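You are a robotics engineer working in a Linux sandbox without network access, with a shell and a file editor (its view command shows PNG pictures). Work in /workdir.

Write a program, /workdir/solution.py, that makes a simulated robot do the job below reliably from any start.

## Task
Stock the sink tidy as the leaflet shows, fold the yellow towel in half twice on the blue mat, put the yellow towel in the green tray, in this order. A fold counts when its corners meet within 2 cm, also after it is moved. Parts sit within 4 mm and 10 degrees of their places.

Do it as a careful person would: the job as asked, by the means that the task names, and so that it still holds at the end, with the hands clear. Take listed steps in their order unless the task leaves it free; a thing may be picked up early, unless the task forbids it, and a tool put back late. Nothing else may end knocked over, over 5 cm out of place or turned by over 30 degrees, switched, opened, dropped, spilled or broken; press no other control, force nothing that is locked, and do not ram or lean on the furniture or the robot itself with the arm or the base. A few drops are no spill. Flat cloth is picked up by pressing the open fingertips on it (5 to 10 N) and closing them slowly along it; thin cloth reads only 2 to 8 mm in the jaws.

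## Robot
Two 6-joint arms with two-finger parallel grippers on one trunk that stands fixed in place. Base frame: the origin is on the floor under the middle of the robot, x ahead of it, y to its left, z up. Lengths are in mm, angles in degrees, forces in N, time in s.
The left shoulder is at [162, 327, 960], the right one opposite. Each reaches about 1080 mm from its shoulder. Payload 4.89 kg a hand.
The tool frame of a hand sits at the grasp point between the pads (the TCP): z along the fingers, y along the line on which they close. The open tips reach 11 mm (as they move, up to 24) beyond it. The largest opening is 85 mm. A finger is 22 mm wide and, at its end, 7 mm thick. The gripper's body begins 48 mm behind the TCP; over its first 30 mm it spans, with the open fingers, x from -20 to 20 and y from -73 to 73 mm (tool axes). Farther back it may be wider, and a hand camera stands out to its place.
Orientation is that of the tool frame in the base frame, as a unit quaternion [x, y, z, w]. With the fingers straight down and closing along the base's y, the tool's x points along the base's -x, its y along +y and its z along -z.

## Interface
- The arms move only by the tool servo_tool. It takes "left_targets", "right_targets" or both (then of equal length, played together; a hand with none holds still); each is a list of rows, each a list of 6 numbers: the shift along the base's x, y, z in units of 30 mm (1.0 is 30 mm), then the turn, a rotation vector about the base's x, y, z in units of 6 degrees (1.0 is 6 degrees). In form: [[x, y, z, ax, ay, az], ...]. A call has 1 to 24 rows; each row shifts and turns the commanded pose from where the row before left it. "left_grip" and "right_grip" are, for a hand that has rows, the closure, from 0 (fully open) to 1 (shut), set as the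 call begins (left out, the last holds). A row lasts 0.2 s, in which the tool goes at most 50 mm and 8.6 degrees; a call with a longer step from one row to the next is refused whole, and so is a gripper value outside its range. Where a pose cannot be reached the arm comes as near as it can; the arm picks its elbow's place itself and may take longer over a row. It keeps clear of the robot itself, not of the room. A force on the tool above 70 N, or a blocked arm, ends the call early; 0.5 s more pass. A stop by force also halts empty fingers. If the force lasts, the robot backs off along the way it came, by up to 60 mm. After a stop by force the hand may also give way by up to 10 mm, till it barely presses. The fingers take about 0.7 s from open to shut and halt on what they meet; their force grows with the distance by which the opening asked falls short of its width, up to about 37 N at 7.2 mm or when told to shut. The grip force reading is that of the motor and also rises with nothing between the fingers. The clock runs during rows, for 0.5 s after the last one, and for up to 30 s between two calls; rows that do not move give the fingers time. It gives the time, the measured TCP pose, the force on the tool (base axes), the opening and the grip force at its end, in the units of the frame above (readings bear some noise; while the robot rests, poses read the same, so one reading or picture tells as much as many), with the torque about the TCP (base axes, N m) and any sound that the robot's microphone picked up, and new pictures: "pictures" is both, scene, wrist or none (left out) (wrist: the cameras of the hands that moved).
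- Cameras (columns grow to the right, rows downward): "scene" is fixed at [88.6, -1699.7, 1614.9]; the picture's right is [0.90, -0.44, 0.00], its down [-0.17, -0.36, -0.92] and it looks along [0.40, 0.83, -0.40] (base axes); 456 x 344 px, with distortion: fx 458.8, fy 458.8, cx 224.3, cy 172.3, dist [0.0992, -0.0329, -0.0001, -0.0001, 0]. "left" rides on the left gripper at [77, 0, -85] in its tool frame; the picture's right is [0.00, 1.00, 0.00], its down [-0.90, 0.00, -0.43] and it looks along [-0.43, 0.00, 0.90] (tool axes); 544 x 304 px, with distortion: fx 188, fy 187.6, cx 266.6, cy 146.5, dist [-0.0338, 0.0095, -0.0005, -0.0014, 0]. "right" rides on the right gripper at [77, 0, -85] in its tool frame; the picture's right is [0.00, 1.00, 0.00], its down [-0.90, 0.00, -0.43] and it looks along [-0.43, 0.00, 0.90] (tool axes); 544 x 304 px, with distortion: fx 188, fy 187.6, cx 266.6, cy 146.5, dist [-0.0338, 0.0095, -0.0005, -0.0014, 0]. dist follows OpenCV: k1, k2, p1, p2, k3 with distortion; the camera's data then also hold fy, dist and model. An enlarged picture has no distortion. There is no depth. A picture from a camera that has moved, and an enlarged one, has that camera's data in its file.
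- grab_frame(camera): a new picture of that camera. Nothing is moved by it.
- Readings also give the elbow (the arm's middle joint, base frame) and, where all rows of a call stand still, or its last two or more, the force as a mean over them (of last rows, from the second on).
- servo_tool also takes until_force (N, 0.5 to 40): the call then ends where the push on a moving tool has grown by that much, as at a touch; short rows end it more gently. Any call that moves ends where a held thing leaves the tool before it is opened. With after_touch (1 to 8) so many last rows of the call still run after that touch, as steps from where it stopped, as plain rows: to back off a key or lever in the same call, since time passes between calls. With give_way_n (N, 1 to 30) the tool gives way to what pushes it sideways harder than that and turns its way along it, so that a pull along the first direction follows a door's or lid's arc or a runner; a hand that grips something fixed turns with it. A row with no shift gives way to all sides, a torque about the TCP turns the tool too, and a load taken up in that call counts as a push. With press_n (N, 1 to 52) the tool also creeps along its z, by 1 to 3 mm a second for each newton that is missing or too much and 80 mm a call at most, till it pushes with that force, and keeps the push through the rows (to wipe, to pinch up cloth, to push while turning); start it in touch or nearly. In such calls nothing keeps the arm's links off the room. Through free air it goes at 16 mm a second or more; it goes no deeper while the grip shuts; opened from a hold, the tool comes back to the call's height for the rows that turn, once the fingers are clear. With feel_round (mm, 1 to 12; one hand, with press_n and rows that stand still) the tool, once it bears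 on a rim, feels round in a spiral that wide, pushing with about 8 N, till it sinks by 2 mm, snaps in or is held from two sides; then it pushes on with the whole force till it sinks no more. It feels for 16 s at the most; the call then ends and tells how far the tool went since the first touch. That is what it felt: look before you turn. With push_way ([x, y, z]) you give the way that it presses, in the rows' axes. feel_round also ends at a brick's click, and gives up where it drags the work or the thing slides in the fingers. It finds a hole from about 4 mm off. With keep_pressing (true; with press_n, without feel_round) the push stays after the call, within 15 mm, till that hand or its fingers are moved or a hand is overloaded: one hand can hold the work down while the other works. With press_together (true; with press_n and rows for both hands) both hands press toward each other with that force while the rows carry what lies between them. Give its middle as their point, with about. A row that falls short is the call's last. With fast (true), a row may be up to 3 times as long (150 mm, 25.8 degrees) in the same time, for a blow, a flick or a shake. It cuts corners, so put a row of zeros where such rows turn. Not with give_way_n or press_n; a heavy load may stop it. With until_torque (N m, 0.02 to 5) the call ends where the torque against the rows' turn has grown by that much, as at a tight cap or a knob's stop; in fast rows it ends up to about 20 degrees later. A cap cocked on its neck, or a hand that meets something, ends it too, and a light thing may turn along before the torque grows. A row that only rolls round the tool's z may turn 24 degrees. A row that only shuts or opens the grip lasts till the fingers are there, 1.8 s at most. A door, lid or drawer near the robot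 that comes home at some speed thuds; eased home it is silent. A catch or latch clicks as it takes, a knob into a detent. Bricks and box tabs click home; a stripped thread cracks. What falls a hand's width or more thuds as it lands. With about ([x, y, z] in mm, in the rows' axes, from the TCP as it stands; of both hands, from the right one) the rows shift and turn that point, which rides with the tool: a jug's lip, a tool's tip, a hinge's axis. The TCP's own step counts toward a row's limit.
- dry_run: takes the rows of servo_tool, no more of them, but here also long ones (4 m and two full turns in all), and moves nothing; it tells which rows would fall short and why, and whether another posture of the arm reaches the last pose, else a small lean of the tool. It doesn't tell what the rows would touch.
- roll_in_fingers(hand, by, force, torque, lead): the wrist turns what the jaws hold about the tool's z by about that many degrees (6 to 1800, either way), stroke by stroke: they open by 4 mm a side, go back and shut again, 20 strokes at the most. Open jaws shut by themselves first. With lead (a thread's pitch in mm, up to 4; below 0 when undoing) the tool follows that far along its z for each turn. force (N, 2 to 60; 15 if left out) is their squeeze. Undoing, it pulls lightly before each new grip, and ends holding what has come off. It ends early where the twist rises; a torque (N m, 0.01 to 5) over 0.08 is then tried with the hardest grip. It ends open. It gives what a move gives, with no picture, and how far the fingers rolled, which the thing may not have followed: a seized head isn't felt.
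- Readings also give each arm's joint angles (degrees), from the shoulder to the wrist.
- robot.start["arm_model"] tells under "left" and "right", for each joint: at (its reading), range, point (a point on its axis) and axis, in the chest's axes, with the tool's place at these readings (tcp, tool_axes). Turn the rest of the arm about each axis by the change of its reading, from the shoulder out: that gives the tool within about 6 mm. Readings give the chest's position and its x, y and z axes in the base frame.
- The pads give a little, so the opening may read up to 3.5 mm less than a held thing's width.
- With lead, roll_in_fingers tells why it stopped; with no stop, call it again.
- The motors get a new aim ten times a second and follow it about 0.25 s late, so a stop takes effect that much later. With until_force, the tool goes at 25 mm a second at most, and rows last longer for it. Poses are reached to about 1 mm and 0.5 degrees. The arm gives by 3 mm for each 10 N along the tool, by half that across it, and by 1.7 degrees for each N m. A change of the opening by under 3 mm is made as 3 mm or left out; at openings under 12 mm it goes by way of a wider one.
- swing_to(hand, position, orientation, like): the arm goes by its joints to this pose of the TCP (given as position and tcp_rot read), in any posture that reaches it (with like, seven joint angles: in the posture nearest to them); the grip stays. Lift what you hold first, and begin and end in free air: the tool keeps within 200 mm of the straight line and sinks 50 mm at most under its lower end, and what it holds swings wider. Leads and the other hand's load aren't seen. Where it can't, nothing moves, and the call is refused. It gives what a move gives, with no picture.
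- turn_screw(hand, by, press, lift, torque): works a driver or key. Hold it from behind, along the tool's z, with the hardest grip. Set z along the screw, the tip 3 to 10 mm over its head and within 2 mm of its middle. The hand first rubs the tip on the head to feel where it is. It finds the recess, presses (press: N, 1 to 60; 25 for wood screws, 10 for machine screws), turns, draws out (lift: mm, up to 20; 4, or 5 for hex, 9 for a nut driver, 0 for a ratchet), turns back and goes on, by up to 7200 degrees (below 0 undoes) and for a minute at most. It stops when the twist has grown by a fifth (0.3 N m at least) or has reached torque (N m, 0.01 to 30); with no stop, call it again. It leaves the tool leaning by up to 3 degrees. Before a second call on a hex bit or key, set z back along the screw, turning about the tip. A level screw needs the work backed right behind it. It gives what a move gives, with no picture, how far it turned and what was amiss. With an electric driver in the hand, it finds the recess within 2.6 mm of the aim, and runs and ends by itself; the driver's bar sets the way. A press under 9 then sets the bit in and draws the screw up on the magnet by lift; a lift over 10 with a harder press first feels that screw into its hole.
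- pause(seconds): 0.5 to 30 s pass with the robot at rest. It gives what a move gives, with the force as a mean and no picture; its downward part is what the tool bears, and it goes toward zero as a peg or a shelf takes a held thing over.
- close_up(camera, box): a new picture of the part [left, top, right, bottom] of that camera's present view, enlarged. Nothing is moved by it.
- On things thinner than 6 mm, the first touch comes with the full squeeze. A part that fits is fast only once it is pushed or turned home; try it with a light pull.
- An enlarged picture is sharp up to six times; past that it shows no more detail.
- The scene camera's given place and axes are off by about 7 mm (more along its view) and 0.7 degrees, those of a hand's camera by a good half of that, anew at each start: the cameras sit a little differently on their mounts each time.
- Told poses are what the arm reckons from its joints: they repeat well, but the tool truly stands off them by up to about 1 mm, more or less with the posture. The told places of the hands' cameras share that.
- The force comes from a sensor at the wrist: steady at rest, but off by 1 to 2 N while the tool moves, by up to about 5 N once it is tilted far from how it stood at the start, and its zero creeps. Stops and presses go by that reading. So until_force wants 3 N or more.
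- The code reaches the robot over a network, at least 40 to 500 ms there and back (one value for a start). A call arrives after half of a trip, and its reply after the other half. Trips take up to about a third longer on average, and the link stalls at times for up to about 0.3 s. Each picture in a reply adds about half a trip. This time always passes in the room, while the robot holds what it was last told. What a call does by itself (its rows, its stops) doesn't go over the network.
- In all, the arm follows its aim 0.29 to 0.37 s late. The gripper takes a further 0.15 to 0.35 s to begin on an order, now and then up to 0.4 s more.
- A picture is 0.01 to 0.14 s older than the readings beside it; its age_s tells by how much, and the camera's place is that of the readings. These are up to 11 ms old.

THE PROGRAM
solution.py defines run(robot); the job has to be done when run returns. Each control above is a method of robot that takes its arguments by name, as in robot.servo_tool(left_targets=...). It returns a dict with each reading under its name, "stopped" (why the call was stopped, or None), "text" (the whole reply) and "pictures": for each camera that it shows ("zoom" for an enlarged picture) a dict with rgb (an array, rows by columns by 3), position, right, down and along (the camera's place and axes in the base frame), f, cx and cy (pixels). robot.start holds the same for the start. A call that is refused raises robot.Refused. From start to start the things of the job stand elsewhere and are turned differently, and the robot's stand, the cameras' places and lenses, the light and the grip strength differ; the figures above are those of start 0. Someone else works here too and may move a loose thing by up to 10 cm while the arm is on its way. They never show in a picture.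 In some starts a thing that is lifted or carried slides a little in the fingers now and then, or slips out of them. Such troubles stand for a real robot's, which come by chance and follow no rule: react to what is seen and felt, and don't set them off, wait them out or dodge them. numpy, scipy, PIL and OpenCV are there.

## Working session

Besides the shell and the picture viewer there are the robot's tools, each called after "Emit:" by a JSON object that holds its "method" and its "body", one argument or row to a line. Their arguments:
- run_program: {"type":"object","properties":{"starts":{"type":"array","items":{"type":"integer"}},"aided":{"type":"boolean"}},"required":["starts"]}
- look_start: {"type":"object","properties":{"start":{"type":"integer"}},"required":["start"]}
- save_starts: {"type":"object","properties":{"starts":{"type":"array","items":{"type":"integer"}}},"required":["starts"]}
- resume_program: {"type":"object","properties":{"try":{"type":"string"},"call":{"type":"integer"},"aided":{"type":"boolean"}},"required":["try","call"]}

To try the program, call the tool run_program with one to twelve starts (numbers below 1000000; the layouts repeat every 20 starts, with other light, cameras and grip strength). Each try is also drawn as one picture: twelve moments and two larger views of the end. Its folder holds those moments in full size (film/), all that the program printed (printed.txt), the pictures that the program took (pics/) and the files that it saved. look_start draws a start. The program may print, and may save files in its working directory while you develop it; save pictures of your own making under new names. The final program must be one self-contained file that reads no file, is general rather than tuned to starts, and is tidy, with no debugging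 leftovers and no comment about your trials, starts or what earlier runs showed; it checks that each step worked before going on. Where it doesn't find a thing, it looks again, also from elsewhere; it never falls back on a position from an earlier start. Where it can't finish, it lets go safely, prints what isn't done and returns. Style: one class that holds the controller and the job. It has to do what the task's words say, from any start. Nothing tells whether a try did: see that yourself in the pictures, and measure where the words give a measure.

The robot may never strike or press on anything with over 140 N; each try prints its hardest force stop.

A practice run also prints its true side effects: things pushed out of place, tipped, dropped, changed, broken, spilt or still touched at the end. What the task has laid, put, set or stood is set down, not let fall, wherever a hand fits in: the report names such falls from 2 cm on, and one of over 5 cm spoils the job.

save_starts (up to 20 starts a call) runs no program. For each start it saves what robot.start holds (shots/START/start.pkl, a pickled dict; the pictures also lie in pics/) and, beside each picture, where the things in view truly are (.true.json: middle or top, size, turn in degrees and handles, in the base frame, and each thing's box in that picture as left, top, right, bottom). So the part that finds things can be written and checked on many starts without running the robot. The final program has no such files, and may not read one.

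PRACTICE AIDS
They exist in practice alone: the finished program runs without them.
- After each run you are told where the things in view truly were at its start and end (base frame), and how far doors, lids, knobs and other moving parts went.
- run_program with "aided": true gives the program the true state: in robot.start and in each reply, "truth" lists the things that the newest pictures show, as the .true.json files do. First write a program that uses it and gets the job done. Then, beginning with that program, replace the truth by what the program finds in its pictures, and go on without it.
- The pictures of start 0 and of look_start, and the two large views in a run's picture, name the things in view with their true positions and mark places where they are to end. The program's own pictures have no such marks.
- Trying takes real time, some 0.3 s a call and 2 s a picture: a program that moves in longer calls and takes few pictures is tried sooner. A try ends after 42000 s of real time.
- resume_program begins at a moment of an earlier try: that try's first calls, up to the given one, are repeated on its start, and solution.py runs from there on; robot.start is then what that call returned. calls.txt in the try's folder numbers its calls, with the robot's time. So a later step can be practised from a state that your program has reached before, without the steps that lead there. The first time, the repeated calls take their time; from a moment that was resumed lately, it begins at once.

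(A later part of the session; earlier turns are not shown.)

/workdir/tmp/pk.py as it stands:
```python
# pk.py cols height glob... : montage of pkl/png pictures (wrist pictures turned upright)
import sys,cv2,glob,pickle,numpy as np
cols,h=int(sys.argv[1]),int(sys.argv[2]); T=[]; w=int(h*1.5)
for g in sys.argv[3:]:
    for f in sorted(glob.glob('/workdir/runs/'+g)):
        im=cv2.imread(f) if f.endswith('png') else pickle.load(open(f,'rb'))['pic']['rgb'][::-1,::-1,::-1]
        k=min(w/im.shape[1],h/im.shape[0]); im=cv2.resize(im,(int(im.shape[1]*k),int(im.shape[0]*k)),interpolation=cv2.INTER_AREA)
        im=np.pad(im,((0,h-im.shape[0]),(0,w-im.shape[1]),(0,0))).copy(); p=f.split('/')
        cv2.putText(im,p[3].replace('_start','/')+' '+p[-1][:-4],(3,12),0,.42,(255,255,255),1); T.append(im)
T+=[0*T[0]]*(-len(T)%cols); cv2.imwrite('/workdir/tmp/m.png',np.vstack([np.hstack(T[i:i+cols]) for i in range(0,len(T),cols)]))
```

Emit:
{"method": "run_program", "body": {
  "starts": [300,301,302,303,305,306,307,311,313,315,316,318],
  "aided": true
}}

```text
start 300: the program ran to its end; ended at 446 s after 225 calls; force stops 0; side effects: kit towel on the floor; picture: runs/062_start300/film.png
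truly, at the start (base frame, mm): white sink tidy middle [868.0, 110.0, 762.0], turned -85.0 degrees; small dish soap bottle middle [986.0, 213.0, 808.0], turned -85.0 degrees; wooden palm brush middle [908.0, 206.0, 775.0], turned 95.0 degrees; black sink stopper middle [835.0, 200.0, 760.0], turned 95.0 degrees; blue scouring block middle [773.0, 194.0, 765.0], turned -85.0 degrees; pink soap bar middle [718.0, 189.0, 764.0], turned -85.0 degrees; yellow towel middle [837.0, -178.0, 760.0], its own corners [[784.0, -105.0, 743.0], [948.0, -95.0, 742.0], [913.0, -183.0, 767.0], [741.0, -262.0, 741.0]], 25% lying open; linen tray top [834.0, -457.0, 744.0], turned -68.0 degrees; small brown tray middle [862.0, 160.0, 746.0], turned -85.0 degrees
truly, at the end (base frame, mm): white sink tidy middle [867.0, 109.0, 762.0], turned -85.0 degrees; small dish soap bottle middle [976.0, 118.0, 815.0], turned -85.0 degrees; wooden palm brush middle [912.0, 113.0, 782.0], turned 97.0 degrees; black sink stopper middle [855.0, 107.0, 767.0], turned 95.0 degrees; blue scouring block middle [801.0, 103.0, 775.0], turned -85.0 degrees; pink soap bar middle [718.0, 189.0, 764.0], turned -85.0 degrees; yellow towel middle [606.0, -211.0, 25.0], its own corners [[592.0, -195.0, 1.0], [595.0, -299.0, 1.0], [557.0, -309.0, 1.0], [573.0, -222.0, 1.0]], 16% lying open; blue mat top [860.0, -165.0, 740.0], turned -90.0 degrees; linen tray top [834.0, -457.0, 744.0], turned -68.0 degrees; green tray middle [834.0, -457.0, 754.0], turned -68.0 degrees
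truly, parts that move: brown pizza box lid flap turns from 90 (shut) to 0 (open) degrees: 0 at the start, 0 to 0 on the way, 0 at the end; brown pizza box left lid wing turns from 90 (shut) to 0 (open) degrees: 0 at the start, 0 to 0 on the way, 0 at the end; brown pizza box lid turns from 90 (shut) to 0 (open) degrees: 0 at the start, 0 to 0 on the way, 0 at the end; brown pizza box right lid wing turns from 90 (shut) to 0 (open) degrees: 0 at the start, 0 to 0 on the way, 0 at the end
the brush is no longer where it was
the block is no longer where it was
the block is no longer where it was
FAIL Trouble('the block is not in the tidy')
FAIL Trouble('the towel is not where it was')

start 301: the program ran to its end; ended at 46 s after 31 calls; force stops 0; side effects: none; picture: runs/062_start301/film.png
truly, at the start (base frame, mm): white sink tidy middle [856.0, 110.0, 762.0], turned -91.0 degrees; small dish soap bottle middle [984.0, 200.0, 808.0], turned -91.0 degrees; wooden palm brush middle [906.0, 201.0, 775.0], turned 89.0 degrees; black sink stopper middle [832.0, 202.0, 760.0], turned 89.0 degrees; blue scouring block middle [770.0, 204.0, 765.0], turned -91.0 degrees; pink soap bar middle [715.0, 205.0, 764.0], turned -91.0 degrees; yellow towel middle [837.0, -177.0, 760.0], its own corners [[784.0, -105.0, 743.0], [948.0, -94.0, 742.0], [913.0, -183.0, 767.0], [742.0, -261.0, 741.0]], 25% lying open; linen tray top [806.0, -458.0, 744.0], turned -75.0 degrees; small brown tray middle [856.0, 160.0, 746.0], turned -91.0 degrees; green tray middle [806.0, -458.0, 754.0], turned -75.0 degrees
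truly, at the end (base frame, mm): white sink tidy middle [856.0, 110.0, 762.0], turned -91.0 degrees; small dish soap bottle middle [984.0, 200.0, 808.0], turned -91.0 degrees; wooden palm brush middle [906.0, 201.0, 775.0], turned 89.0 degrees; black sink stopper middle [832.0, 202.0, 760.0], turned 89.0 degrees; blue scouring block middle [770.0, 204.0, 765.0], turned -91.0 degrees; pink soap bar middle [715.0, 205.0, 764.0], turned -91.0 degrees; yellow towel middle [837.0, -177.0, 760.0], its own corners [[784.0, -105.0, 743.0], [948.0, -94.0, 742.0], [913.0, -183.0, 767.0], [742.0, -261.0, 741.0]], 25% lying open; blue mat top [860.0, -165.0, 740.0], turned -90.0 degrees; linen tray top [806.0, -458.0, 744.0], turned -75.0 degrees; small brown tray middle [856.0, 160.0, 746.0], turned -91.0 degrees; green tray middle [806.0, -458.0, 754.0], turned -75.0 degrees; sink tidy leaflet middle [1144.0, 77.0, 873.0], turned -91.0 degrees
FAIL Trouble('the tidy or one of its parts was not found')
FAIL Trouble('no second tip')

start 302: the program ran to its end; ended at 360 s after 209 calls; force stops 0; side effects: kit towel on the floor; picture: runs/062_start302/film.png
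truly, at the start (base frame, mm): white sink tidy middle [844.0, 131.0, 762.0], turned -101.0 degrees; small dish soap bottle middle [987.0, 197.0, 808.0], turned -101.0 degrees; wooden palm brush middle [910.0, 212.0, 775.0], turned 79.0 degrees; black sink stopper middle [837.0, 226.0, 760.0], turned 79.0 degrees; blue scouring block middle [776.0, 237.0, 765.0], turned -101.0 degrees; pink soap bar middle [722.0, 248.0, 764.0], turned -101.0 degrees; yellow towel middle [837.0, -178.0, 760.0], its own corners [[784.0, -105.0, 743.0], [948.0, -95.0, 742.0], [913.0, -183.0, 767.0], [741.0, -262.0, 741.0]], 25% lying open; blue mat top [860.0, -165.0, 740.0], turned -90.0 degrees; linen tray top [798.0, -419.0, 744.0], turned -96.0 degrees; small brown tray middle [853.0, 180.0, 746.0], turned -101.0 degrees; green tray middle [798.0, -419.0, 754.0], turned -96.0 degrees
truly, at the end (base frame, mm): white sink tidy middle [844.0, 135.0, 762.0], turned -101.0 degrees; small dish soap bottle middle [950.0, 113.0, 815.0], turned -101.0 degrees; wooden palm brush middle [888.0, 126.0, 782.0], turned 79.0 degrees; black sink stopper middle [830.0, 138.0, 767.0], turned 79.0 degrees; blue scouring block middle [781.0, 149.0, 772.0], turned -101.0 degrees; pink soap bar middle [729.0, 157.0, 771.0], turned -101.0 degrees; yellow towel middle [589.0, -207.0, 21.0], its own corners [[618.0, -141.0, 15.0], [593.0, -297.0, 13.0], [607.0, -326.0, 13.0], [577.0, -153.0, 1.0]], 17% lying open; blue mat top [860.0, -165.0, 740.0], turned -90.0 degrees; linen tray top [798.0, -419.0, 744.0], turned -96.0 degrees; green tray middle [798.0, -419.0, 754.0], turned -96.0 degrees; small brown tray middle [854.0, 180.0, 746.0], turned -101.0 degrees
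FAIL Trouble("the towel could not be slid to the table's edge")

start 303: the program ran to its end; ended at 264 s after 156 calls; force stops 0; side effects: none; picture: runs/062_start303/film.png
truly, at the start (base frame, mm): white sink tidy middle [442.0, -69.0, 762.0], turned 0.0 degrees; small dish soap bottle middle [350.0, 58.0, 808.0], turned 0.0 degrees; wooden palm brush middle [350.0, -20.0, 775.0], turned 180.0 degrees; black sink stopper middle [350.0, -94.0, 760.0], turned 180.0 degrees; blue scouring block middle [350.0, -156.0, 765.0], turned 0.0 degrees; pink soap bar middle [350.0, -211.0, 764.0], turned 0.0 degrees; yellow towel middle [728.0, -13.0, 760.0], its own corners [[655.0, -66.0, 743.0], [645.0, 98.0, 742.0], [733.0, 63.0, 767.0], [812.0, -109.0, 741.0]], 25% lying open; blue mat top [715.0, 10.0, 740.0], turned 0.0 degrees; linen tray top [1021.0, 18.0, 744.0], turned 26.0 degrees; sink tidy leaflet middle [452.0, 335.0, 873.0], turned 8.0 degrees; pizza box leaflet middle [920.0, 368.0, 873.0], turned 0.0 degrees; small brown tray middle [392.0, -70.0, 746.0], turned 0.0 degrees
truly, at the end (base frame, mm): white sink tidy middle [443.0, -69.0, 762.0], turned 0.0 degrees; small dish soap bottle middle [444.0, 40.0, 815.0], turned -1.0 degrees; wooden palm brush middle [442.0, -22.0, 782.0], turned -177.0 degrees; black sink stopper middle [443.0, -81.0, 767.0], turned -179.0 degrees; blue scouring block middle [443.0, -134.0, 772.0], turned 0.0 degrees; pink soap bar middle [443.0, -186.0, 771.0], turned -1.0 degrees; yellow towel middle [700.0, -151.0, 742.0], its own corners [[575.0, -277.0, 729.0], [863.0, -213.0, 748.0], [869.0, -213.0, 750.0], [592.0, -274.0, 735.0]], 52% lying open; blue mat top [715.0, 10.0, 740.0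], turned 0.0 degrees; linen tray top [1021.0, 18.0, 744.0], turned 26.0 degrees; small brown tray middle [393.0, -70.0, 746.0], turned 0.0 degrees
the brush slipped out of the fingers
FAIL Trouble('a move ended early: fell short')

start 305: the program ran to its end; ended at 232 s after 114 calls; force stops 0; side effects: kit towel is still touched; picture: runs/062_start305/film.png
truly, at the start (base frame, mm): white sink tidy middle [838.0, 19.0, 762.0], turned -87.0 degrees; small dish soap bottle middle [960.0, 118.0, 808.0], turned -87.0 degrees; wooden palm brush middle [882.0, 114.0, 775.0], turned 93.0 degrees; black sink stopper middle [809.0, 110.0, 760.0], turned 93.0 degrees; blue scouring block middle [747.0, 107.0, 765.0], turned -87.0 degrees; pink soap bar middle [692.0, 104.0, 764.0], turned -87.0 degrees; yellow towel middle [837.0, -278.0, 760.0], its own corners [[784.0, -205.0, 743.0], [948.0, -195.0, 742.0], [913.0, -283.0, 767.0], [741.0, -362.0, 741.0]], 25% lying open; linen tray top [819.0, -537.0, 744.0], turned -114.0 degrees; small brown tray middle [835.0, 69.0, 746.0], turned -87.0 degrees
truly, at the end (base frame, mm): white sink tidy middle [835.0, 20.0, 762.0], turned -88.0 degrees; small dish soap bottle middle [943.0, 25.0, 815.0], turned -88.0 degrees; wooden palm brush middle [882.0, 22.0, 782.0], turned 94.0 degrees; black sink stopper middle [822.0, 19.0, 767.0], turned 93.0 degrees; blue scouring block middle [769.0, 19.0, 772.0], turned -88.0 degrees; pink soap bar middle [719.0, 15.0, 771.0], turned -87.0 degrees; yellow towel middle [903.0, -57.0, 964.0], its own corners [[893.0, -26.0, 1153.0], [967.0, -65.0, 946.0], [887.0, -84.0, 741.0], [909.0, -101.0, 833.0]], 10% lying open; blue mat top [860.0, -265.0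, 740.0], turned -90.0 degrees; linen tray top [819.0, -537.0, 744.0], turned -114.0 degrees; small brown tray middle [835.0, 69.0, 746.0], turned -87.0 degrees
truly, parts that move: brown pizza box lid flap turns from 90 (shut) to 0 (open) degrees: 0 at the start, 0 to 0 on the way, 0 at the end; brown pizza box left lid wing turns from 90 (shut) to 0 (open) degrees: 0 at the start, 0 to 0 on the way, 0 at the end; brown pizza box lid turns from 90 (shut) to 0 (open) degrees: 0 at the start, 0 to 0 on the way, 0 at the end; brown pizza box right lid wing turns from 90 (shut) to 0 (open) degrees: 0 at the start, 0 to 0 on the way, 0 at the end
the brush is no longer where it was
FAIL Trouble('not the short edge')

start 306: the program ran to its end; ended at 364 s after 188 calls; force stops 0; side effects: none; picture: runs/062_start306/film.png
truly, at the start (base frame, mm): white sink tidy middle [424.0, 12.0, 762.0], turned 9.0 degrees; small dish soap bottle middle [313.0, 123.0, 808.0], turned 9.0 degrees; wooden palm brush middle [325.0, 46.0, 775.0], turned -171.0 degrees; black sink stopper middle [337.0, -27.0, 760.0], turned -171.0 degrees; blue scouring block middle [347.0, -88.0, 765.0], turned 9.0 degrees; pink soap bar middle [355.0, -142.0, 764.0], turned 9.0 degrees; yellow towel middle [728.0, -13.0, 760.0], its own corners [[655.0, -66.0, 743.0], [645.0, 98.0, 742.0], [733.0, 63.0, 767.0], [812.0, -109.0, 741.0]], 25% lying open; blue mat top [715.0, 10.0, 740.0], turned 0.0 degrees; linen tray top [966.0, -46.0, 744.0], turned -3.0 degrees; sink tidy leaflet middle [457.0, 329.0, 873.0], turned -5.0 degrees; small brown tray middle [375.0, 3.0, 746.0], turned 9.0 degrees
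truly, at the end (base frame, mm): white sink tidy middle [429.0, 9.0, 762.0], turned 8.0 degrees; small dish soap bottle middle [415.0, 117.0, 815.0], turned 8.0 degrees; wooden palm brush middle [422.0, 62.0, 789.0], turned -175.0 degrees; blue scouring block middle [438.0, -50.0, 777.0], turned 8.0 degrees; pink soap bar middle [446.0, -106.0, 771.0], turned 8.0 degrees; yellow towel middle [687.0, -153.0, 742.0], its own corners [[562.0, -279.0, 725.0], [849.0, -218.0, 748.0], [856.0, -213.0, 752.0], [575.0, -274.0, 731.0]], 51% lying open; blue mat top [715.0, 10.0, 740.0], turned 0.0 degrees; linen tray top [966.0, -46.0, 744.0], turned -3.0 degrees; green tray middle [966.0, -46.0, 754.0], turned -3.0 degrees; small brown tray middle [375.0, 3.0, 746.0], turned 9.0 degrees
the brush could not be sighted
the brush could not be sighted
FAIL Trouble('a move ended early: fell short')

start 307: the program ran to its end; ended at 305 s after 164 calls; force stops 0; side effects: kit towel is still touched; picture: runs/062_start307/film.png
truly, at the start (base frame, mm): white sink tidy middle [795.0, 109.0, 762.0], turned -93.0 degrees; small dish soap bottle middle [927.0, 195.0, 808.0], turned -93.0 degrees; wooden palm brush middle [849.0, 199.0, 775.0], turned 87.0 degrees; black sink stopper middle [775.0, 203.0, 760.0], turned 87.0 degrees; blue scouring block middle [713.0, 206.0, 765.0], turned -93.0 degrees; pink soap bar middle [658.0, 209.0, 764.0], turned -93.0 degrees; yellow towel middle [837.0, -177.0, 760.0], its own corners [[784.0, -105.0, 743.0], [948.0, -94.0, 742.0], [913.0, -183.0, 767.0], [742.0, -261.0, 741.0]], 25% lying open; linen tray top [922.0, -434.0, 744.0], turned -69.0 degrees; small brown tray middle [797.0, 159.0, 746.0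], turned -93.0 degrees; green tray middle [922.0, -434.0, 754.0], turned -69.0 degrees
truly, at the end (base frame, mm): white sink tidy middle [795.0, 109.0, 762.0], turned -93.0 degrees; small dish soap bottle middle [904.0, 105.0, 815.0], turned -93.0 degrees; wooden palm brush middle [841.0, 108.0, 782.0], turned 87.0 degrees; black sink stopper middle [784.0, 110.0, 767.0], turned 86.0 degrees; blue scouring block middle [729.0, 113.0, 772.0], turned -93.0 degrees; pink soap bar middle [679.0, 115.0, 771.0], turned -93.0 degrees; yellow towel middle [710.0, -155.0, 752.0], its own corners [[570.0, -49.0, 716.0], [643.0, -331.0, 748.0], [711.0, -298.0, 795.0], [646.0, -25.0, 809.0]], 52% lying open; blue mat top [860.0, -165.0, 740.0], turned -90.0 degrees; linen tray top [922.0, -434.0, 744.0], turned -69.0 degrees; small brown tray middle [797.0, 159.0, 746.0], turned -93.0 degrees; green tray middle [922.0, -434.0, 754.0], turned -69.0 degrees
FAIL Trouble("the towel's lower half did not lie flat")

start 311: the program ran to its end; ended at 402 s after 231 calls; force stops 0; side effects: kit towel on the floor; picture: runs/062_start311/film.png
truly, at the start (base frame, mm): white sink tidy middle [829.0, 105.0, 762.0], turned -84.0 degrees; small dish soap bottle middle [946.0, 209.0, 808.0], turned -84.0 degrees; wooden palm brush middle [869.0, 201.0, 775.0], turned 96.0 degrees; black sink stopper middle [795.0, 194.0, 760.0], turned 96.0 degrees; blue scouring block middle [733.0, 188.0, 765.0], turned -84.0 degrees; pink soap bar middle [678.0, 182.0, 764.0], turned -84.0 degrees; yellow towel middle [837.0, -178.0, 760.0], its own corners [[784.0, -105.0, 743.0], [948.0, -95.0, 742.0], [913.0, -183.0, 767.0], [741.0, -262.0, 741.0]], 25%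 lying open; linen tray top [792.0, -416.0, 744.0], turned -105.0 degrees; green tray middle [792.0, -416.0, 754.0], turned -105.0 degrees
truly, at the end (base frame, mm): white sink tidy middle [829.0, 104.0, 762.0], turned -84.0 degrees; small dish soap bottle middle [937.0, 115.0, 815.0], turned -84.0 degrees; wooden palm brush middle [875.0, 108.0, 782.0], turned 96.0 degrees; black sink stopper middle [817.0, 102.0, 767.0], turned 97.0 degrees; blue scouring block middle [766.0, 96.0, 775.0], turned -84.0 degrees; pink soap bar middle [713.0, 92.0, 771.0], turned -84.0 degrees; yellow towel middle [600.0, -188.0, 30.0], its own corners [[610.0, -136.0, 1.0], [652.0, -280.0, 1.0], [553.0, -279.0, 2.0], [585.0, -147.0, 1.0]], 13% lying open; blue mat top [860.0, -165.0, 740.0], turned -90.0 degrees; linen tray top [792.0, -416.0, 744.0], turned -105.0 degrees; green tray middle [792.0, -416.0, 754.0], turned -105.0 degrees
the block is no longer where it was
FAIL Trouble('the towel is not where it was')

start 313: the program ran to its end; ended at 569 s after 255 calls; force stops 0; side effects: kit towel on the floor; picture: runs/062_start313/film.png
truly, at the start (base frame, mm): white sink tidy middle [800.0, 115.0, 762.0], turned -92.0 degrees; small dish soap bottle middle [931.0, 202.0, 808.0], turned -92.0 degrees; wooden palm brush middle [853.0, 205.0, 775.0], turned 88.0 degrees; black sink stopper middle [779.0, 208.0, 760.0], turned 88.0 degrees; blue scouring block middle [717.0, 210.0, 765.0], turned -92.0 degrees; pink soap bar middle [662.0, 213.0, 764.0], turned -92.0 degrees; yellow towel middle [837.0, -177.0, 760.0], its own corners [[784.0, -105.0, 743.0], [948.0, -94.0, 742.0], [913.0, -183.0, 767.0], [742.0, -261.0, 741.0]],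 25% lying open; linen tray top [802.0, -421.0, 744.0], turned -111.0 degrees; small brown tray middle [801.0, 165.0, 746.0], turned -92.0 degrees; green tray middle [802.0, -421.0, 754.0], turned -111.0 degrees
truly, at the end (base frame, mm): white sink tidy middle [788.0, 112.0, 762.0], turned -92.0 degrees; small dish soap bottle middle [896.0, 110.0, 815.0], turned -92.0 degrees; wooden palm brush middle [833.0, 111.0, 782.0], turned 89.0 degrees; black sink stopper middle [775.0, 112.0, 767.0], turned 88.0 degrees; blue scouring block middle [726.0, 112.0, 781.0], turned -92.0 degrees; pink soap bar middle [671.0, 115.0, 771.0], turned -92.0 degrees; yellow towel middle [598.0, -178.0, 16.0], its own corners [[613.0, -163.0, 2.0], [634.0, -280.0, 3.0], [591.0, -276.0, 1.0], [612.0, -193.0, 1.0]], 20% lying open; blue mat top [860.0, -165.0, 740.0], turned -90.0 degrees; linen tray top [802.0, -421.0, 744.0], turned -111.0 degrees; green tray middle [802.0, -421.0, 754.0], turned -111.0 degrees; small brown tray middle [791.0, 164.0, 746.0], turned -92.0 degrees
truly, parts that move: brown pizza box left lid wing turns from 90 (shut) to 0 (open) degrees: 0 at the start, 0 to 0 on the way, 0 at the end; brown pizza box lid flap turns from 90 (shut) to 0 (open) degrees: 0 at the start, 0 to 0 on the way, 0 at the end; brown pizza box lid turns from 90 (shut) to 0 (open) degrees: 0 at the start, 0 to 0 on the way, 0 at the end; brown pizza box right lid wing turns from 90 (shut) to 0 (open) degrees: 0 at the start, 0 to 0 on the way, 0 at the end
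the soap does not go into its socket
FAIL Trouble("the towel could not be slid to the table's edge")

start 315: the program ran to its end; ended at 391 s after 206 calls; force stops 0; side effects: kit towel on the floor; picture: runs/062_start315/film.png
truly, at the start (base frame, mm): white sink tidy middle [804.0, 209.0, 762.0], turned -97.0 degrees; small dish soap bottle middle [941.0, 285.0, 808.0], turned -97.0 degrees; wooden palm brush middle [864.0, 294.0, 775.0], turned 83.0 degrees; black sink stopper middle [790.0, 303.0, 760.0], turned 83.0 degrees; blue scouring block middle [729.0, 310.0, 765.0], turned -97.0 degrees; pink soap bar middle [674.0, 317.0, 764.0], turned -97.0 degrees; yellow towel middle [837.0, -77.0, 760.0], its own corners [[784.0, -5.0, 743.0], [948.0, 6.0, 742.0], [917.0, -87.0, 762.0], [742.0, -161.0, 741.0]], 25% lying open; linen tray top [882.0, -304.0, 744.0], turned -114.0 degrees; green tray middle [882.0, -304.0, 754.0], turned -114.0 degrees; small brown tray middle [809.0, 258.0, 746.0], turned -97.0 degrees; steel spring middle [685.0, -645.0, 748.0], turned 90.0 degrees; new seal middle [760.0, -670.0, 754.0], turned 90.0 degrees
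truly, at the end (base frame, mm): white sink tidy middle [804.0, 209.0, 762.0], turned -97.0 degrees; small dish soap bottle middle [912.0, 196.0, 815.0], turned -98.0 degrees; wooden palm brush middle [849.0, 204.0, 782.0], turned 83.0 degrees; black sink stopper middle [792.0, 211.0, 767.0], turned 83.0 degrees; blue scouring block middle [740.0, 217.0, 772.0], turned -96.0 degrees; pink soap bar middle [689.0, 222.0, 771.0], turned -97.0 degrees; yellow towel middle [591.0, -69.0, 20.0], its own corners [[588.0, -116.0, 1.0], [673.0, -130.0, 11.0], [616.0, -164.0, 1.0], [594.0, -140.0, 1.0]], 20% lying open; blue mat top [860.0, -65.0, 740.0], turned -90.0 degrees; linen tray top [881.0, -307.0, 744.0], turned -113.0 degrees; green tray middle [881.0, -307.0, 754.0], turned -113.0 degrees; small brown tray middle [809.0, 258.0, 746.0], turned -97.0 degrees
truly, parts that move: brown pizza box left lid wing turns from 90 (shut) to 0 (open) degrees: 0 at the start, 0 to 0 on the way, 0 at the end; brown pizza box lid flap turns from 90 (shut) to 0 (open) degrees: 0 at the start, 0 to 0 on the way, 0 at the end; brown pizza box lid turns from 90 (shut) to 0 (open) degrees: 0 at the start, 0 to 0 on the way, 0 at the end; brown pizza box right lid wing turns from 90 (shut) to 0 (open) degrees: 0 at the start, 0 to 0 on the way, 0 at the end
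FAIL Trouble("the towel could not be slid to the table's edge")

start 316: the program ran to its end; ended at 350 s after 194 calls; force stops 0; side effects: kit towel on the floor; picture: runs/062_start316/film.png
truly, at the start (base frame, mm): white sink tidy middle [842.0, 24.0, 762.0], turned -79.0 degrees; small dish soap bottle middle [950.0, 138.0, 808.0], turned -79.0 degrees; wooden palm brush middle [873.0, 124.0, 775.0], turned 101.0 degrees; black sink stopper middle [801.0, 110.0, 760.0], turned 101.0 degrees; blue scouring block middle [740.0, 99.0, 765.0], turned -79.0 degrees; pink soap bar middle [686.0, 89.0, 764.0], turned -79.0 degrees; yellow towel middle [837.0, -278.0, 760.0], its own corners [[784.0, -205.0, 743.0], [948.0, -195.0, 742.0], [913.0, -283.0, 767.0], [741.0, -362.0, 741.0]], 25% lying open; blue mat top [860.0, -265.0, 740.0], turned -90.0 degrees; linen tray top [815.0, -530.0, 744.0], turned -87.0 degrees; green tray middle [815.0, -530.0, 754.0], turned -87.0 degrees
truly, at the end (base frame, mm): white sink tidy middle [842.0, 24.0, 762.0], turned -79.0 degrees; small dish soap bottle middle [950.0, 44.0, 815.0], turned -79.0 degrees; wooden palm brush middle [887.0, 33.0, 782.0], turned 101.0 degrees; black sink stopper middle [831.0, 21.0, 767.0], turned 100.0 degrees; blue scouring block middle [777.0, 12.0, 772.0], turned -79.0 degrees; pink soap bar middle [727.0, 2.0, 771.0], turned -80.0 degrees; yellow towel middle [570.0, -333.0, 19.0], its own corners [[587.0, -304.0, 1.0], [584.0, -439.0, 2.0], [549.0, -443.0, 1.0], [574.0, -313.0, 1.0]], 21% lying open; blue mat top [860.0, -265.0, 740.0], turned -90.0 degrees; linen tray top [815.0, -530.0, 744.0], turned -87.0 degrees; green tray middle [815.0,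 -530.0, 754.0], turned -87.0 degrees
truly, parts that move: brown pizza box lid flap turns from 90 (shut) to 0 (open) degrees: 0 at the start, 0 to 0 on the way, 0 at the end; brown pizza box left lid wing turns from 90 (shut) to 0 (open) degrees: 0 at the start, 0 to 0 on the way, 0 at the end; brown pizza box lid turns from 90 (shut) to 0 (open) degrees: 0 at the start, 0 to 0 on the way, 0 at the end; brown pizza box right lid wing turns from 90 (shut) to 0 (open) degrees: 0 at the start, 0 to 0 on the way, 0 at the end
FAIL Trouble('the towel is not where it was')

start 318: the program ran to its end; ended at 236 s after 144 calls; force stops 0; side effects: none; picture: runs/062_start318/film.png
truly, at the start (base frame, mm): white sink tidy middle [431.0, -6.0, 762.0], turned 3.0 degrees; small dish soap bottle middle [332.0, 116.0, 808.0], turned 3.0 degrees; wooden palm brush middle [336.0, 38.0, 775.0], turned -177.0 degrees; black sink stopper middle [340.0, -36.0, 760.0], turned -177.0 degrees; blue scouring block middle [343.0, -97.0, 765.0], turned 3.0 degrees; pink soap bar middle [346.0, -152.0, 764.0], turned 3.0 degrees; yellow towel middle [728.0, -13.0, 760.0], its own corners [[655.0, -66.0, 743.0], [645.0, 98.0, 742.0], [733.0, 63.0, 767.0], [812.0, -109.0, 741.0]], 25% lying open; blue mat top [715.0, 10.0, 740.0], turned 0.0 degrees; linen tray top [1025.0, 1.0, 744.0], turned -13.0 degrees; sink tidy leaflet middle [453.0, 357.0, 873.0], turned -3.0 degrees; small brown tray middle [381.0, -9.0, 746.0], turned 3.0 degrees
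truly, at the end (base frame, mm): white sink tidy middle [431.0, -6.0, 762.0], turned 3.0 degrees; small dish soap bottle middle [424.0, 103.0, 815.0], turned 2.0 degrees; wooden palm brush middle [429.0, 41.0, 782.0], turned -177.0 degrees; black sink stopper middle [431.0, -19.0, 767.0], turned -178.0 degrees; blue scouring block middle [434.0, -71.0, 772.0], turned 3.0 degrees; pink soap bar middle [437.0, -122.0, 771.0], turned 3.0 degrees; yellow towel middle [691.0, -153.0, 742.0], its own corners [[567.0, -277.0, 725.0], [854.0, -214.0, 747.0], [861.0, -214.0, 750.0], [583.0, -276.0, 729.0]], 52% lying open; blue mat top [715.0, 10.0, 740.0], turned 0.0 degrees; linen tray top [1025.0, 1.0, 744.0], turned -13.0 degrees; small brown tray middle [381.0, -9.0, 746.0], turned 3.0 degrees
FAIL Trouble('a move ended early: fell short')
```

```bash
cd /workdir; for n in 300 302 311 313 315 316; do echo == $n; sed -n '/^LANE/,$p' runs/062_start$n/log.txt | grep -E "^(END fold|SHEET find_quad|QUAD jut|PINCH \(2|SHOT|TRAY)" | tail -n +2 | sed 's/, /,/g; s/SHEET find_quad/S/; s/ call.*//; s/END fold_/E/' | cut -c1-150 | head -16; done
```

```text
== 300
Eonce l False [(0,[17,1,-61])]
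Eonce r ([-17,-145],2) [(1,[0,0,3])]
Eonce l False [(0,[7,8,-24])]
Eonce r ([15,-139],2) [(1,[0,0,4])]
S [[-48,149,-22],[15,-140,4],[16,-144,7],[-44,132,-11]] 0.52 d12,d03 5 21 spread 301 t 345.2
QUAD jut_out [[146,193,2],[217,-97,2],[-52,144,18],[16,-147,2]]
SHOT scoop [[-43,132,40],[16,-140,4],[16,-144,7],[-34,131,39]] [('l',0,[7,1,-38]),('l',3,[-1,-1,-35])] 2.8 [-29,104,17] t 360.3
Etwice r ([144,194],1) []
PINCH (2,50) {'r': ([135,147,0],[14,2,-7],11.6)} t 380.5
TRAY [([4,-1],-0.2,[276,213]),([1,-2],-0.3,[272,208])]
S [[22,-147,15],[18,-144,0],[19,-148,2],[27,-148,14]] 0.26 d12,d03 5 5 spread 17 t 405.5
QUAD jut_out [[181,52,5],[220,-95,5],[-23,-5,2],[19,-154,5]]
S [[-47,-127,-24],[-33,-124,-34],[-34,-129,-32],[-45,-129,-20]] 0.24 d12,d03 5 5 spread 19 t 419.4
QUAD jut_out [[126,48,2],[144,-104,8],[-43,24,14],[-25,-128,12]]
S [[-43,-106,-84],[-23,-108,-85],[-27,-113,-84],[-39,-109,-82]] 0.18 d12,d03 6 5 spread 20 t 431.9
QUAD jut_out [[95,41,2],[100,-113,10],[-29,37,7],[-27,-117,5]]
== 302
Eonce l False [(0,[6,1,-52])]
Eonce r ([-17,-145],2) [(1,[3,1,0])]
Eonce l False [(0,[6,6,-10])]
Eonce r ([18,-140],2) [(1,[1,0,1])]
S [[-46,152,-11],[-3,-136,1],[0,-138,19],[-42,126,-5]] 0.51 d12,d03 18 27 spread 295 t 253.8
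QUAD jut_out [[156,185,2],[196,-112,2],[-47,154,10],[0,-135,6]]
SHOT scoop [[-41,137,34],[-3,-136,1],[0,-138,19],[-40,127,28]] [('l',0,[6,1,-30]),('l',3,[7,0,-18])] 2.4 [-31,113,16] t 267.0
Etwice r ([155,181],1) []
PINCH (2,50) {'r': ([142,136,1],[8,1,-6],6.8)} t 287.1
TRAY [([6,0],0.1,[277,214]),([-1,0],0.3,[278,211])]
S [[-1,-134,14],[1,-141,0],[1,-148,0],[1,-127,11]] 0.27 d12,d03 7 8 spread 24 t 310.1
QUAD jut_out [[180,39,2],[204,-109,3],[-31,8,2],[-4,-148,4]]
S [[-49,-112,-18],[-35,-120,-30],[-35,-128,-29],[-47,-106,-19]] 0.26 d12,d03 8 6 spread 27 t 321.5
QUAD jut_out [[136,45,4],[150,-104,4],[-70,25,10],[-40,-129,11]]
S [[-45,-98,-45],[-30,-112,-51],[-32,-120,-50],[-44,-93,-45]] 0.23 d12,d03 8 5 spread 30 t 331.7
QUAD jut_out [[126,43,2],[130,-107,7],[-52,24,20],[-35,-117,12]]
== 311
Eonce l False [(0,[12,1,-57])]
Eonce r ([-16,-142],3) [(1,[0,-1,0])]
Eonce l False [(0,[9,5,-23])]
Eonce r ([13,-137],3) [(1,[1,0,2])]
S [[-46,147,-21],[12,-139,2],[18,-141,20],[-46,134,-9]] 0.51 d12,d03 19 18 spread 297 t 295.5
QUAD jut_out [[146,197,2],[213,-95,3],[-54,150,13],[14,-144,5]]
SHOT scoop [[-41,133,36],[12,-139,2],[18,-141,20],[-39,132,36]] [('l',0,[3,0,-32]),('l',3,[2,-1,-31])] 2.5 [-32,109,16] t 309.3
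Etwice r ([145,194],2) []
PINCH (2,50) {'r': ([136,148,0],[14,2,-6],8.0)} t 332.4
TRAY [([2,2],0.3,[276,215]),([-1,5],0.4,[273,209])]
S [[15,-134,12],[13,-137,0],[14,-142,2],[19,-136,11]] 0.27 d12,d03 5 5 spread 13 t 355.2
QUAD jut_out [[182,53,4],[217,-95,5],[-22,7,3],[13,-140,2]]
S [[-44,-114,-21],[-26,-117,-33],[-35,-122,-29],[-43,-116,-20]] 0.24 d12,d03 12 2 spread 22 t 367.8
QUAD jut_out [[123,61,2],[146,-88,7],[-48,37,12],[-23,-115,13]]
S [[-40,-101,-67],[-16,-106,-68],[-31,-112,-68],[-41,-105,-65]] 0.19 d12,d03 17 5 spread 25 t 379.0
QUAD jut_out [[93,61,3],[108,-88,4],[-40,47,18],[-29,-104,11]]
== 313
Eonce l ([-37,134],11) [(0,[-12,-11,-45])]
Eonce r ([4,-157],6) [(1,[4,-2,8])]
Eonce l ([-39,135],12) [(0,[-7,-8,-31])]
Eonce r ([17,-154],5) [(1,[4,-1,8])]
S [[-48,126,-31],[15,-159,0],[-11,-161,3],[-46,113,-24]] 0.5 d12,d03 26 15 spread 294 t 432.6
QUAD jut_out [[140,173,1],[200,-113,4],[-58,129,22],[-8,-159,3]]
SHOT scoop [[-51,108,34],[15,-159,0],[-11,-161,3],[-53,109,36]] [('l',0,[11,0,-28]),('l',3,[13,0,-30])] 2.4 [-36,89,17] t 449.0
Etwice r ([139,174],2) []
PINCH (2,50) {'r': ([129,127,1],[13,2,-7],6.5)} t 473.7
TRAY [([4,3],-0.2,[277,216]),([1,1],-0.1,[276,210])]
S [[-9,-148,10],[14,-159,0],[-9,-160,3],[-9,-151,10]] 0.26 d12,d03 23 3 spread 27 t 501.6
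QUAD jut_out [[172,24,5],[201,-125,10],[-33,-15,7],[-10,-159,3]]
S [[-48,-134,-4],[-25,-146,0],[-43,-146,-12],[-49,-135,-5]] 0.25 d12,d03 22 2 spread 27 t 516.2
QUAD jut_out [[142,29,4],[157,-123,6],[-56,3,9],[-39,-144,7]]
S [[-52,-129,-20],[-31,-142,-11],[-44,-142,-28],[-51,-131,-23]] 0.24 d12,d03 21 4 spread 26 t 529.8
QUAD jut_out [[133,29,4],[145,-122,7],[-53,9,12],[-36,-137,10]]
== 315
Eonce l False [(0,[9,8,-56])]
Eonce r ([-19,-140],10) [(1,[-1,8,0])]
Eonce l False [(0,[5,12,-19])]
Eonce r ([13,-135],10) [(1,[-2,7,0])]
S [[-48,152,-20],[9,-131,0],[26,-129,23],[-46,139,-11]] 0.51 d12,d03 29 16 spread 294 t 272.7
QUAD jut_out [[149,198,1],[213,-94,1],[-52,153,11],[14,-136,10]]
SHOT scoop [[-43,136,36],[9,-131,0],[26,-129,23],[-41,136,37]] [('l',0,[7,0,-33]),('l',3,[5,-1,-33])] 2.5 [-30,112,16] t 287.0
Etwice r ([147,196],1) []
PINCH (2,50) {'r': ([139,151,1],[13,5,-5],7.5)} t 308.4
TRAY [([5,5],-0.2,[278,215]),([0,1],0.5,[275,210])]
S [[13,-129,13],[11,-132,0],[10,-136,3],[18,-131,13]] 0.27 d12,d03 5 5 spread 15 t 332.3
QUAD jut_out [[189,48,2],[217,-98,3],[-17,11,2],[9,-135,2]]
S [[-48,-111,-2],[-32,-109,-21],[-44,-117,-15],[-45,-113,0]] 0.25 d12,d03 16 4 spread 25 t 345.7
QUAD jut_out [[141,52,2],[158,-95,3],[-53,34,5],[-36,-117,5]]
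S [[-51,-107,-20],[-24,-104,-34],[-44,-114,-29],[-50,-109,-17]] 0.24 d12,d03 23 4 spread 31 t 357.8
QUAD jut_out [[132,53,2],[146,-94,2],[-49,38,6],[-33,-112,8]]
== 316
Eonce l False [(0,[8,-5,-58])]
Eonce r ([-20,-151],2) [(1,[3,1,4])]
Eonce l False [(0,[4,5,-5])]
Eonce r ([18,-143],2) [(1,[4,0,6])]
S [[-48,146,-5],[19,-143,5],[17,-148,8],[-43,124,-2]] 0.52 d12,d03 6 23 spread 301 t 254.8
QUAD jut_out [[150,186,2],[217,-103,1],[-50,140,4],[16,-151,2]]
SHOT scoop [[-32,132,42],[19,-143,6],[18,-147,9],[-23,127,37]] [('l',0,[-4,0,-41]),('l',3,[-12,0,-32])] 2.3 [-29,100,17] t 269.3
Etwice r ([148,190],1) []
PINCH (2,50) {'r': ([139,144,0],[13,1,-6],6.9)} t 289.8
TRAY [([-3,-2],-0.3,[272,209]),([-1,-4],-0.7,[274,208])]
S [[38,-165,35],[30,-168,0],[30,-172,2],[39,-161,27]] 0.26 d12,d03 4 9 spread 36 t 313.4
QUAD jut_out [[168,38,4],[224,-105,4],[-29,-42,4],[29,-177,6]]
S [[-42,-145,-44],[-30,-141,-47],[-32,-146,-47],[-41,-147,-41]] 0.21 d12,d03 5 4 spread 14 t 326.5
QUAD jut_out [[86,49,2],[124,-101,7],[-40,15,17],[-23,-140,8]]
S [[-40,-110,-109],[-26,-114,-105],[-28,-117,-107],[-41,-114,-105]] 0.15 d12,d03 4 6 spread 15 t 338.0
QUAD jut_out [[74,26,4],[71,-128,12],[-33,27,7],[-34,-128,5]]
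```

```bash
cd /workdir; for n in 303 306 318; do echo == $n; grep -B4 -m1 "^FAIL" runs/062_start$n/log.txt | sed 's/, /,/g' | cut -c1-260; grep "^SHEET find_quad" runs/062_start$n/log.txt | tail -1 | cut -c1-170; done; for n in 301 305 307; do echo == $n; sed -n '/^LANE/,$p' runs/062_start$n/log.txt | grep -E "^(CORN|TIP|PINCH|TAUT|HELD|END|SHEET|QUAD)" | sed 's/, /,/g; s/ call.*//' | cut -c1-170; done
```

```text
== 303
  jaws 28 [(28.4,0.0),(28.0,0.1)]
  mv follow 261.2 {'l': [596,-282,830,13,-6,-5],'r': [853,-223,830,13,0,0]} [('l',[67,21]),('r',[67,88])] ap 20 err [0.6,1.0] gap [28.4,28.0] 
   ! 264.2  ['right hand out of reach,approached as far as the arm can: row 10 (row 10: the arm would meet the other arm; short by 27.0 mm and 1.0 degrees)']
  mv travel 264.2 {'r': [430,-470,1090,0,0,0]} [('r',[144,32])] ap -6 err [295.3] gap [28.4,28.0] fell short
FAIL Trouble('a move ended early: fell short') e.co_name,[I([*s.wf(p)[0],min(r[2][k],99)]) for k,p in r[1].items()]); return r
SHEET find_quad [[111, 149, 0], [85, -143, 4], [246, -163, 0], [250, 125, 12]] 0.56 d12,d03 162 142 spread 340 t 206.9 call 127
== 306
  jaws 28 [(27.5,0.1),(28.3,0.1)]
  mv follow 361.3 {'l': [588,-281,830,13,2,-3],'r': [841,-223,830,13,0,0]} [('l',[68,56]),('r',[19,110])] ap 27 err [0.6,0.6] gap [27.5,28.3] 
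   ! 363.2  ['right hand out of reach,approached as far as the arm can: row 4 (row 4: the arm would meet the other arm; short by 43.0 mm and 1.0 degrees)']
  mv travel 363.2 {'r': [430,-470,1090,0,0,0]} [('r',[76,103])] ap -3 err [440.1] gap [27.5,28.3] fell short
FAIL Trouble('a move ended early: fell short') e.co_name,[I([*s.wf(p)[0],min(r[2][k],99)]) for k,p in r[1].items()]); return r
SHEET find_quad [[131, 136, 2], [96, -137, 7], [248, -165, 0], [253, 127, 11]] 0.54 d12,d03 155 123 spread 323 t 300.0 call 160
== 318
  jaws 28 [(27.7,0.1),(28.1,0.1)]
  mv follow 233.5 {'l': [593,-284,830,14,3,-3],'r': [842,-224,830,14,0,0]} [('l',[68,52]),('r',[68,110])] ap 24 err [0.7,0.6] gap [27.7,28.1] 
   ! 236.0  ['right hand out of reach,approached as far as the arm can: row 8 (row 8: the arm would meet the other arm; short by 7.0 mm and 0.0 degrees)']
  mv travel 236.0 {'r': [430,-470,1090,0,0,0]} [('r',[123,92])] ap -2 err [264.9] gap [27.7,28.1] fell short
FAIL Trouble('a move ended early: fell short') e.co_name,[I([*s.wf(p)[0],min(r[2][k],99)]) for k,p in r[1].items()]); return r
SHEET find_quad [[100, 148, 1], [87, -143, 3], [252, -158, 0], [249, 130, 13]] 0.57 d12,d03 166 150 spread 341 t 179.7 call 114
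== 301
CORN spread_out [(1.61,'c1',4,1,[-198,-110]),(0.59,'c3',53,0,[-120,-38]),(0.24,'c0',49,2,[-95,-3])] c2 [293,-95,26]
SHEET spread_out [[164,-19,2],[328,-6,1],[293,-95,26],[123,-175,0]] 0.25 d12,d03 99 162 spread 265 t 41.1
TIP straddle l False [(0,[-3,7,2])]
== 305
CORN spread_out [(1.68,'c1',5,1,[-198,-106]),(0.43,'c0',52,2,[-104,-12]),(-0.44,'c0',2,2,[-61,18])] c2 [292,-73,26]
SHEET spread_out [[163,5,2],[327,15,1],[292,-73,26],[120,-152,0]] 0.25 d12,d03 98 163 spread 266 t 188.7
TIP straddle l ([166,1],4,49) [(0,[-3,4,2])]
CORN best [(1.78,'c1',1,1,[-199,-108])] c2 [292,-73,27]
PINCH (1,38) {'r': ([308,-9,0],[167,-1,-5],1.9)} t 218.4
TAUT 0 [-0.4,-0.1] [(0,[8,-1,3]),(0,[-305,7,16])]
== 307
CORN spread_out [(1.69,'c1',4,1,[-199,-112]),(0.39,'c0',2,2,[-74,10]),(-0.09,'c3',110,0,[53,146])] c2 [292,-68,26]
SHEET spread_out [[163,10,2],[327,21,1],[292,-68,26],[121,-146,0]] 0.25 d12,d03 99 162 spread 265 t 136.5
TIP straddle l ([165,10],-4,39) [(0,[-2,0,2])]
CORN best [(1.8,'c1',2,1,[-200,-109]),(0.55,'c1',63,1,[-105,-16]),(-0.46,'c2',26,27,[8,89])] c2 [292,-68,27]
PINCH (1,38) {'r': ([312,-3,1],[175,4,-5],6.3)} t 161.7
TAUT 281 [-1.8,1.6] [(0,[9,-1,-1]),(1,[5,0,9])]
HELD [('r',1,[6,0,8]),('l',0,[9,0,-1])] t 172.9
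SHEET find_quad [[96,151,2],[77,-142,2],[226,-152,0],[244,134,12]] 0.55 d12,d03 149 149 spread 330 t 191.4
QUAD flatten [[255,138,8],[230,-151,9],[14,151,10],[26,-142,7]]
END take_edge l ([253,136],8) [(3,[-9,-2,12])]
END take_edge r ([229,-153],7) [(2,[-3,0,0])]
PINCH (1,42) {'l': ([219,117,1],[85,-6,-3],2.3),'r': ([198,-132,0],[-95,-6,0],12.9)} t 215.6
END fold_once l ([-40,135],11) [(0,[-14,-11,-47])]
END fold_once r ([-1,-156],5) [(1,[4,-2,6])]
END fold_once l ([-47,133],15) [(0,[-4,-6,-26])]
END fold_once r False [(1,[8,-13,7])]
END fold_once l ([-48,132],15) [(0,[-3,-6,-27])]
END fold_once r False [(1,[8,-15,7])]
END fold_once l ([-48,132],16) [(0,[-3,-5,-25])]
END fold_once r False [(1,[9,-15,7])]
END fold_once l ([-48,131],15) [(0,[-3,-5,-24])]
END fold_once r False [(1,[9,-15,7])]
END fold_once l ([-48,132],16) [(0,[-3,-6,-25])]
END fold_once r False [(1,[8,-15,7])]
```

```bash
cd /workdir; python3 tmp/pk.py 4 260 '062_start301/*straddle*.pkl' '062_start305/*take_first*.pkl' '062_start305/*best*.pkl' '062_start305/*taut.png' '062_start307/*find_quad*.pkl' '062_start307/04[3-6]_fold_oncer.pkl' '062_start307/*_end.png' '062_start302/*_find_quadr.pkl'; sed -n '/^CORN best/,/^TAUT/p' runs/062_start305/log.txt | sed 's/, /,/g' | cut -c1-190; ls runs/062_start307/*.pkl | tail -16 | xargs -n1 basename | tr '\n' ' '
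```

```text
CORN best [(1.78,'c1',1,1,[-199,-108])] c2 [292,-73,27]
  mv travel 205.8 {'r': [932,-204,791,166,0,-1]} [('r',[53,15])] ap 57 err [0.6] gap [38.0,38.0] 
  mv pinch 207.7 {'r': [932,-204,759,166,0,-1]} [('r',[38,22])] ap 47 err [0.1] gap [38.0,38.0] 
  mv pinch 209.2 {'r': [932,-204,741,166,0,-1]} [('r',[35,22])] ap 40 err [0.3] gap [38.0,38.0] 
   press 210.8 [[-0.9,1.7,38.8,12.2,0.3]]
   press 212.8 [[0.2,1.9,27.4,10.0,0.6]]
   press 215.0 [[0.7,2.7,15.2,9.9,0.3]]
   press 216.7 [[1.0,5.2,1.9,12.2,-0.1]]
  mv pinch 218.4 {'r': [930,-220,745,167,-1,-5]} [('r',[36,22])] ap 43 err [3.8] gap [38.0,1.9] 
PINCH (1,38) {'r': ([308,-9,0],[167,-1,-5],1.9)} t 218.4 call 108
  jaws 0 [(1.9,35.7)]
   ! 225.0 stopped in row 18 (right hand): the held thing left the tool; the comm []
  mv follow 226.5 {'l': [896,-89,1160,-45,34,-21],'r': [896,-331,1160,90,16,2]} [('l',[55,21]),('r',[36,15])] ap 24 err [0.8,0.6] gap [1.9,0.0] 
  mv stretch 230.4 {'l': [896,-29,1160,-45,34,-21]} [('l',[274,21])] ap 198 err [0.7] gap [1.9,0.0] 
PEEK taut [[272,184,412],[347,148,205],[266,126,0],[285,108,92]] 0.1
TAUT 0 [-0.4,-0.1] [(0,[8,-1,3]),(0,[-305,7,16])]
029_take_firstr.pkl 032_find_quadr.pkl 033_take_edgel.pkl 034_take_edger.pkl 035_fold_oncel.pkl 036_fold_oncer.pkl 037_fold_oncel.pkl 038_fold_oncer.pkl 039_fold_oncel.pkl 040_fold_oncer.pkl 041_fold_oncel.pkl 042_fold_oncer.pkl 043_fold_oncel.pkl 044_fold_oncer.pkl 045_fold_oncel.pkl 046_fold_oncer.pkl 
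```

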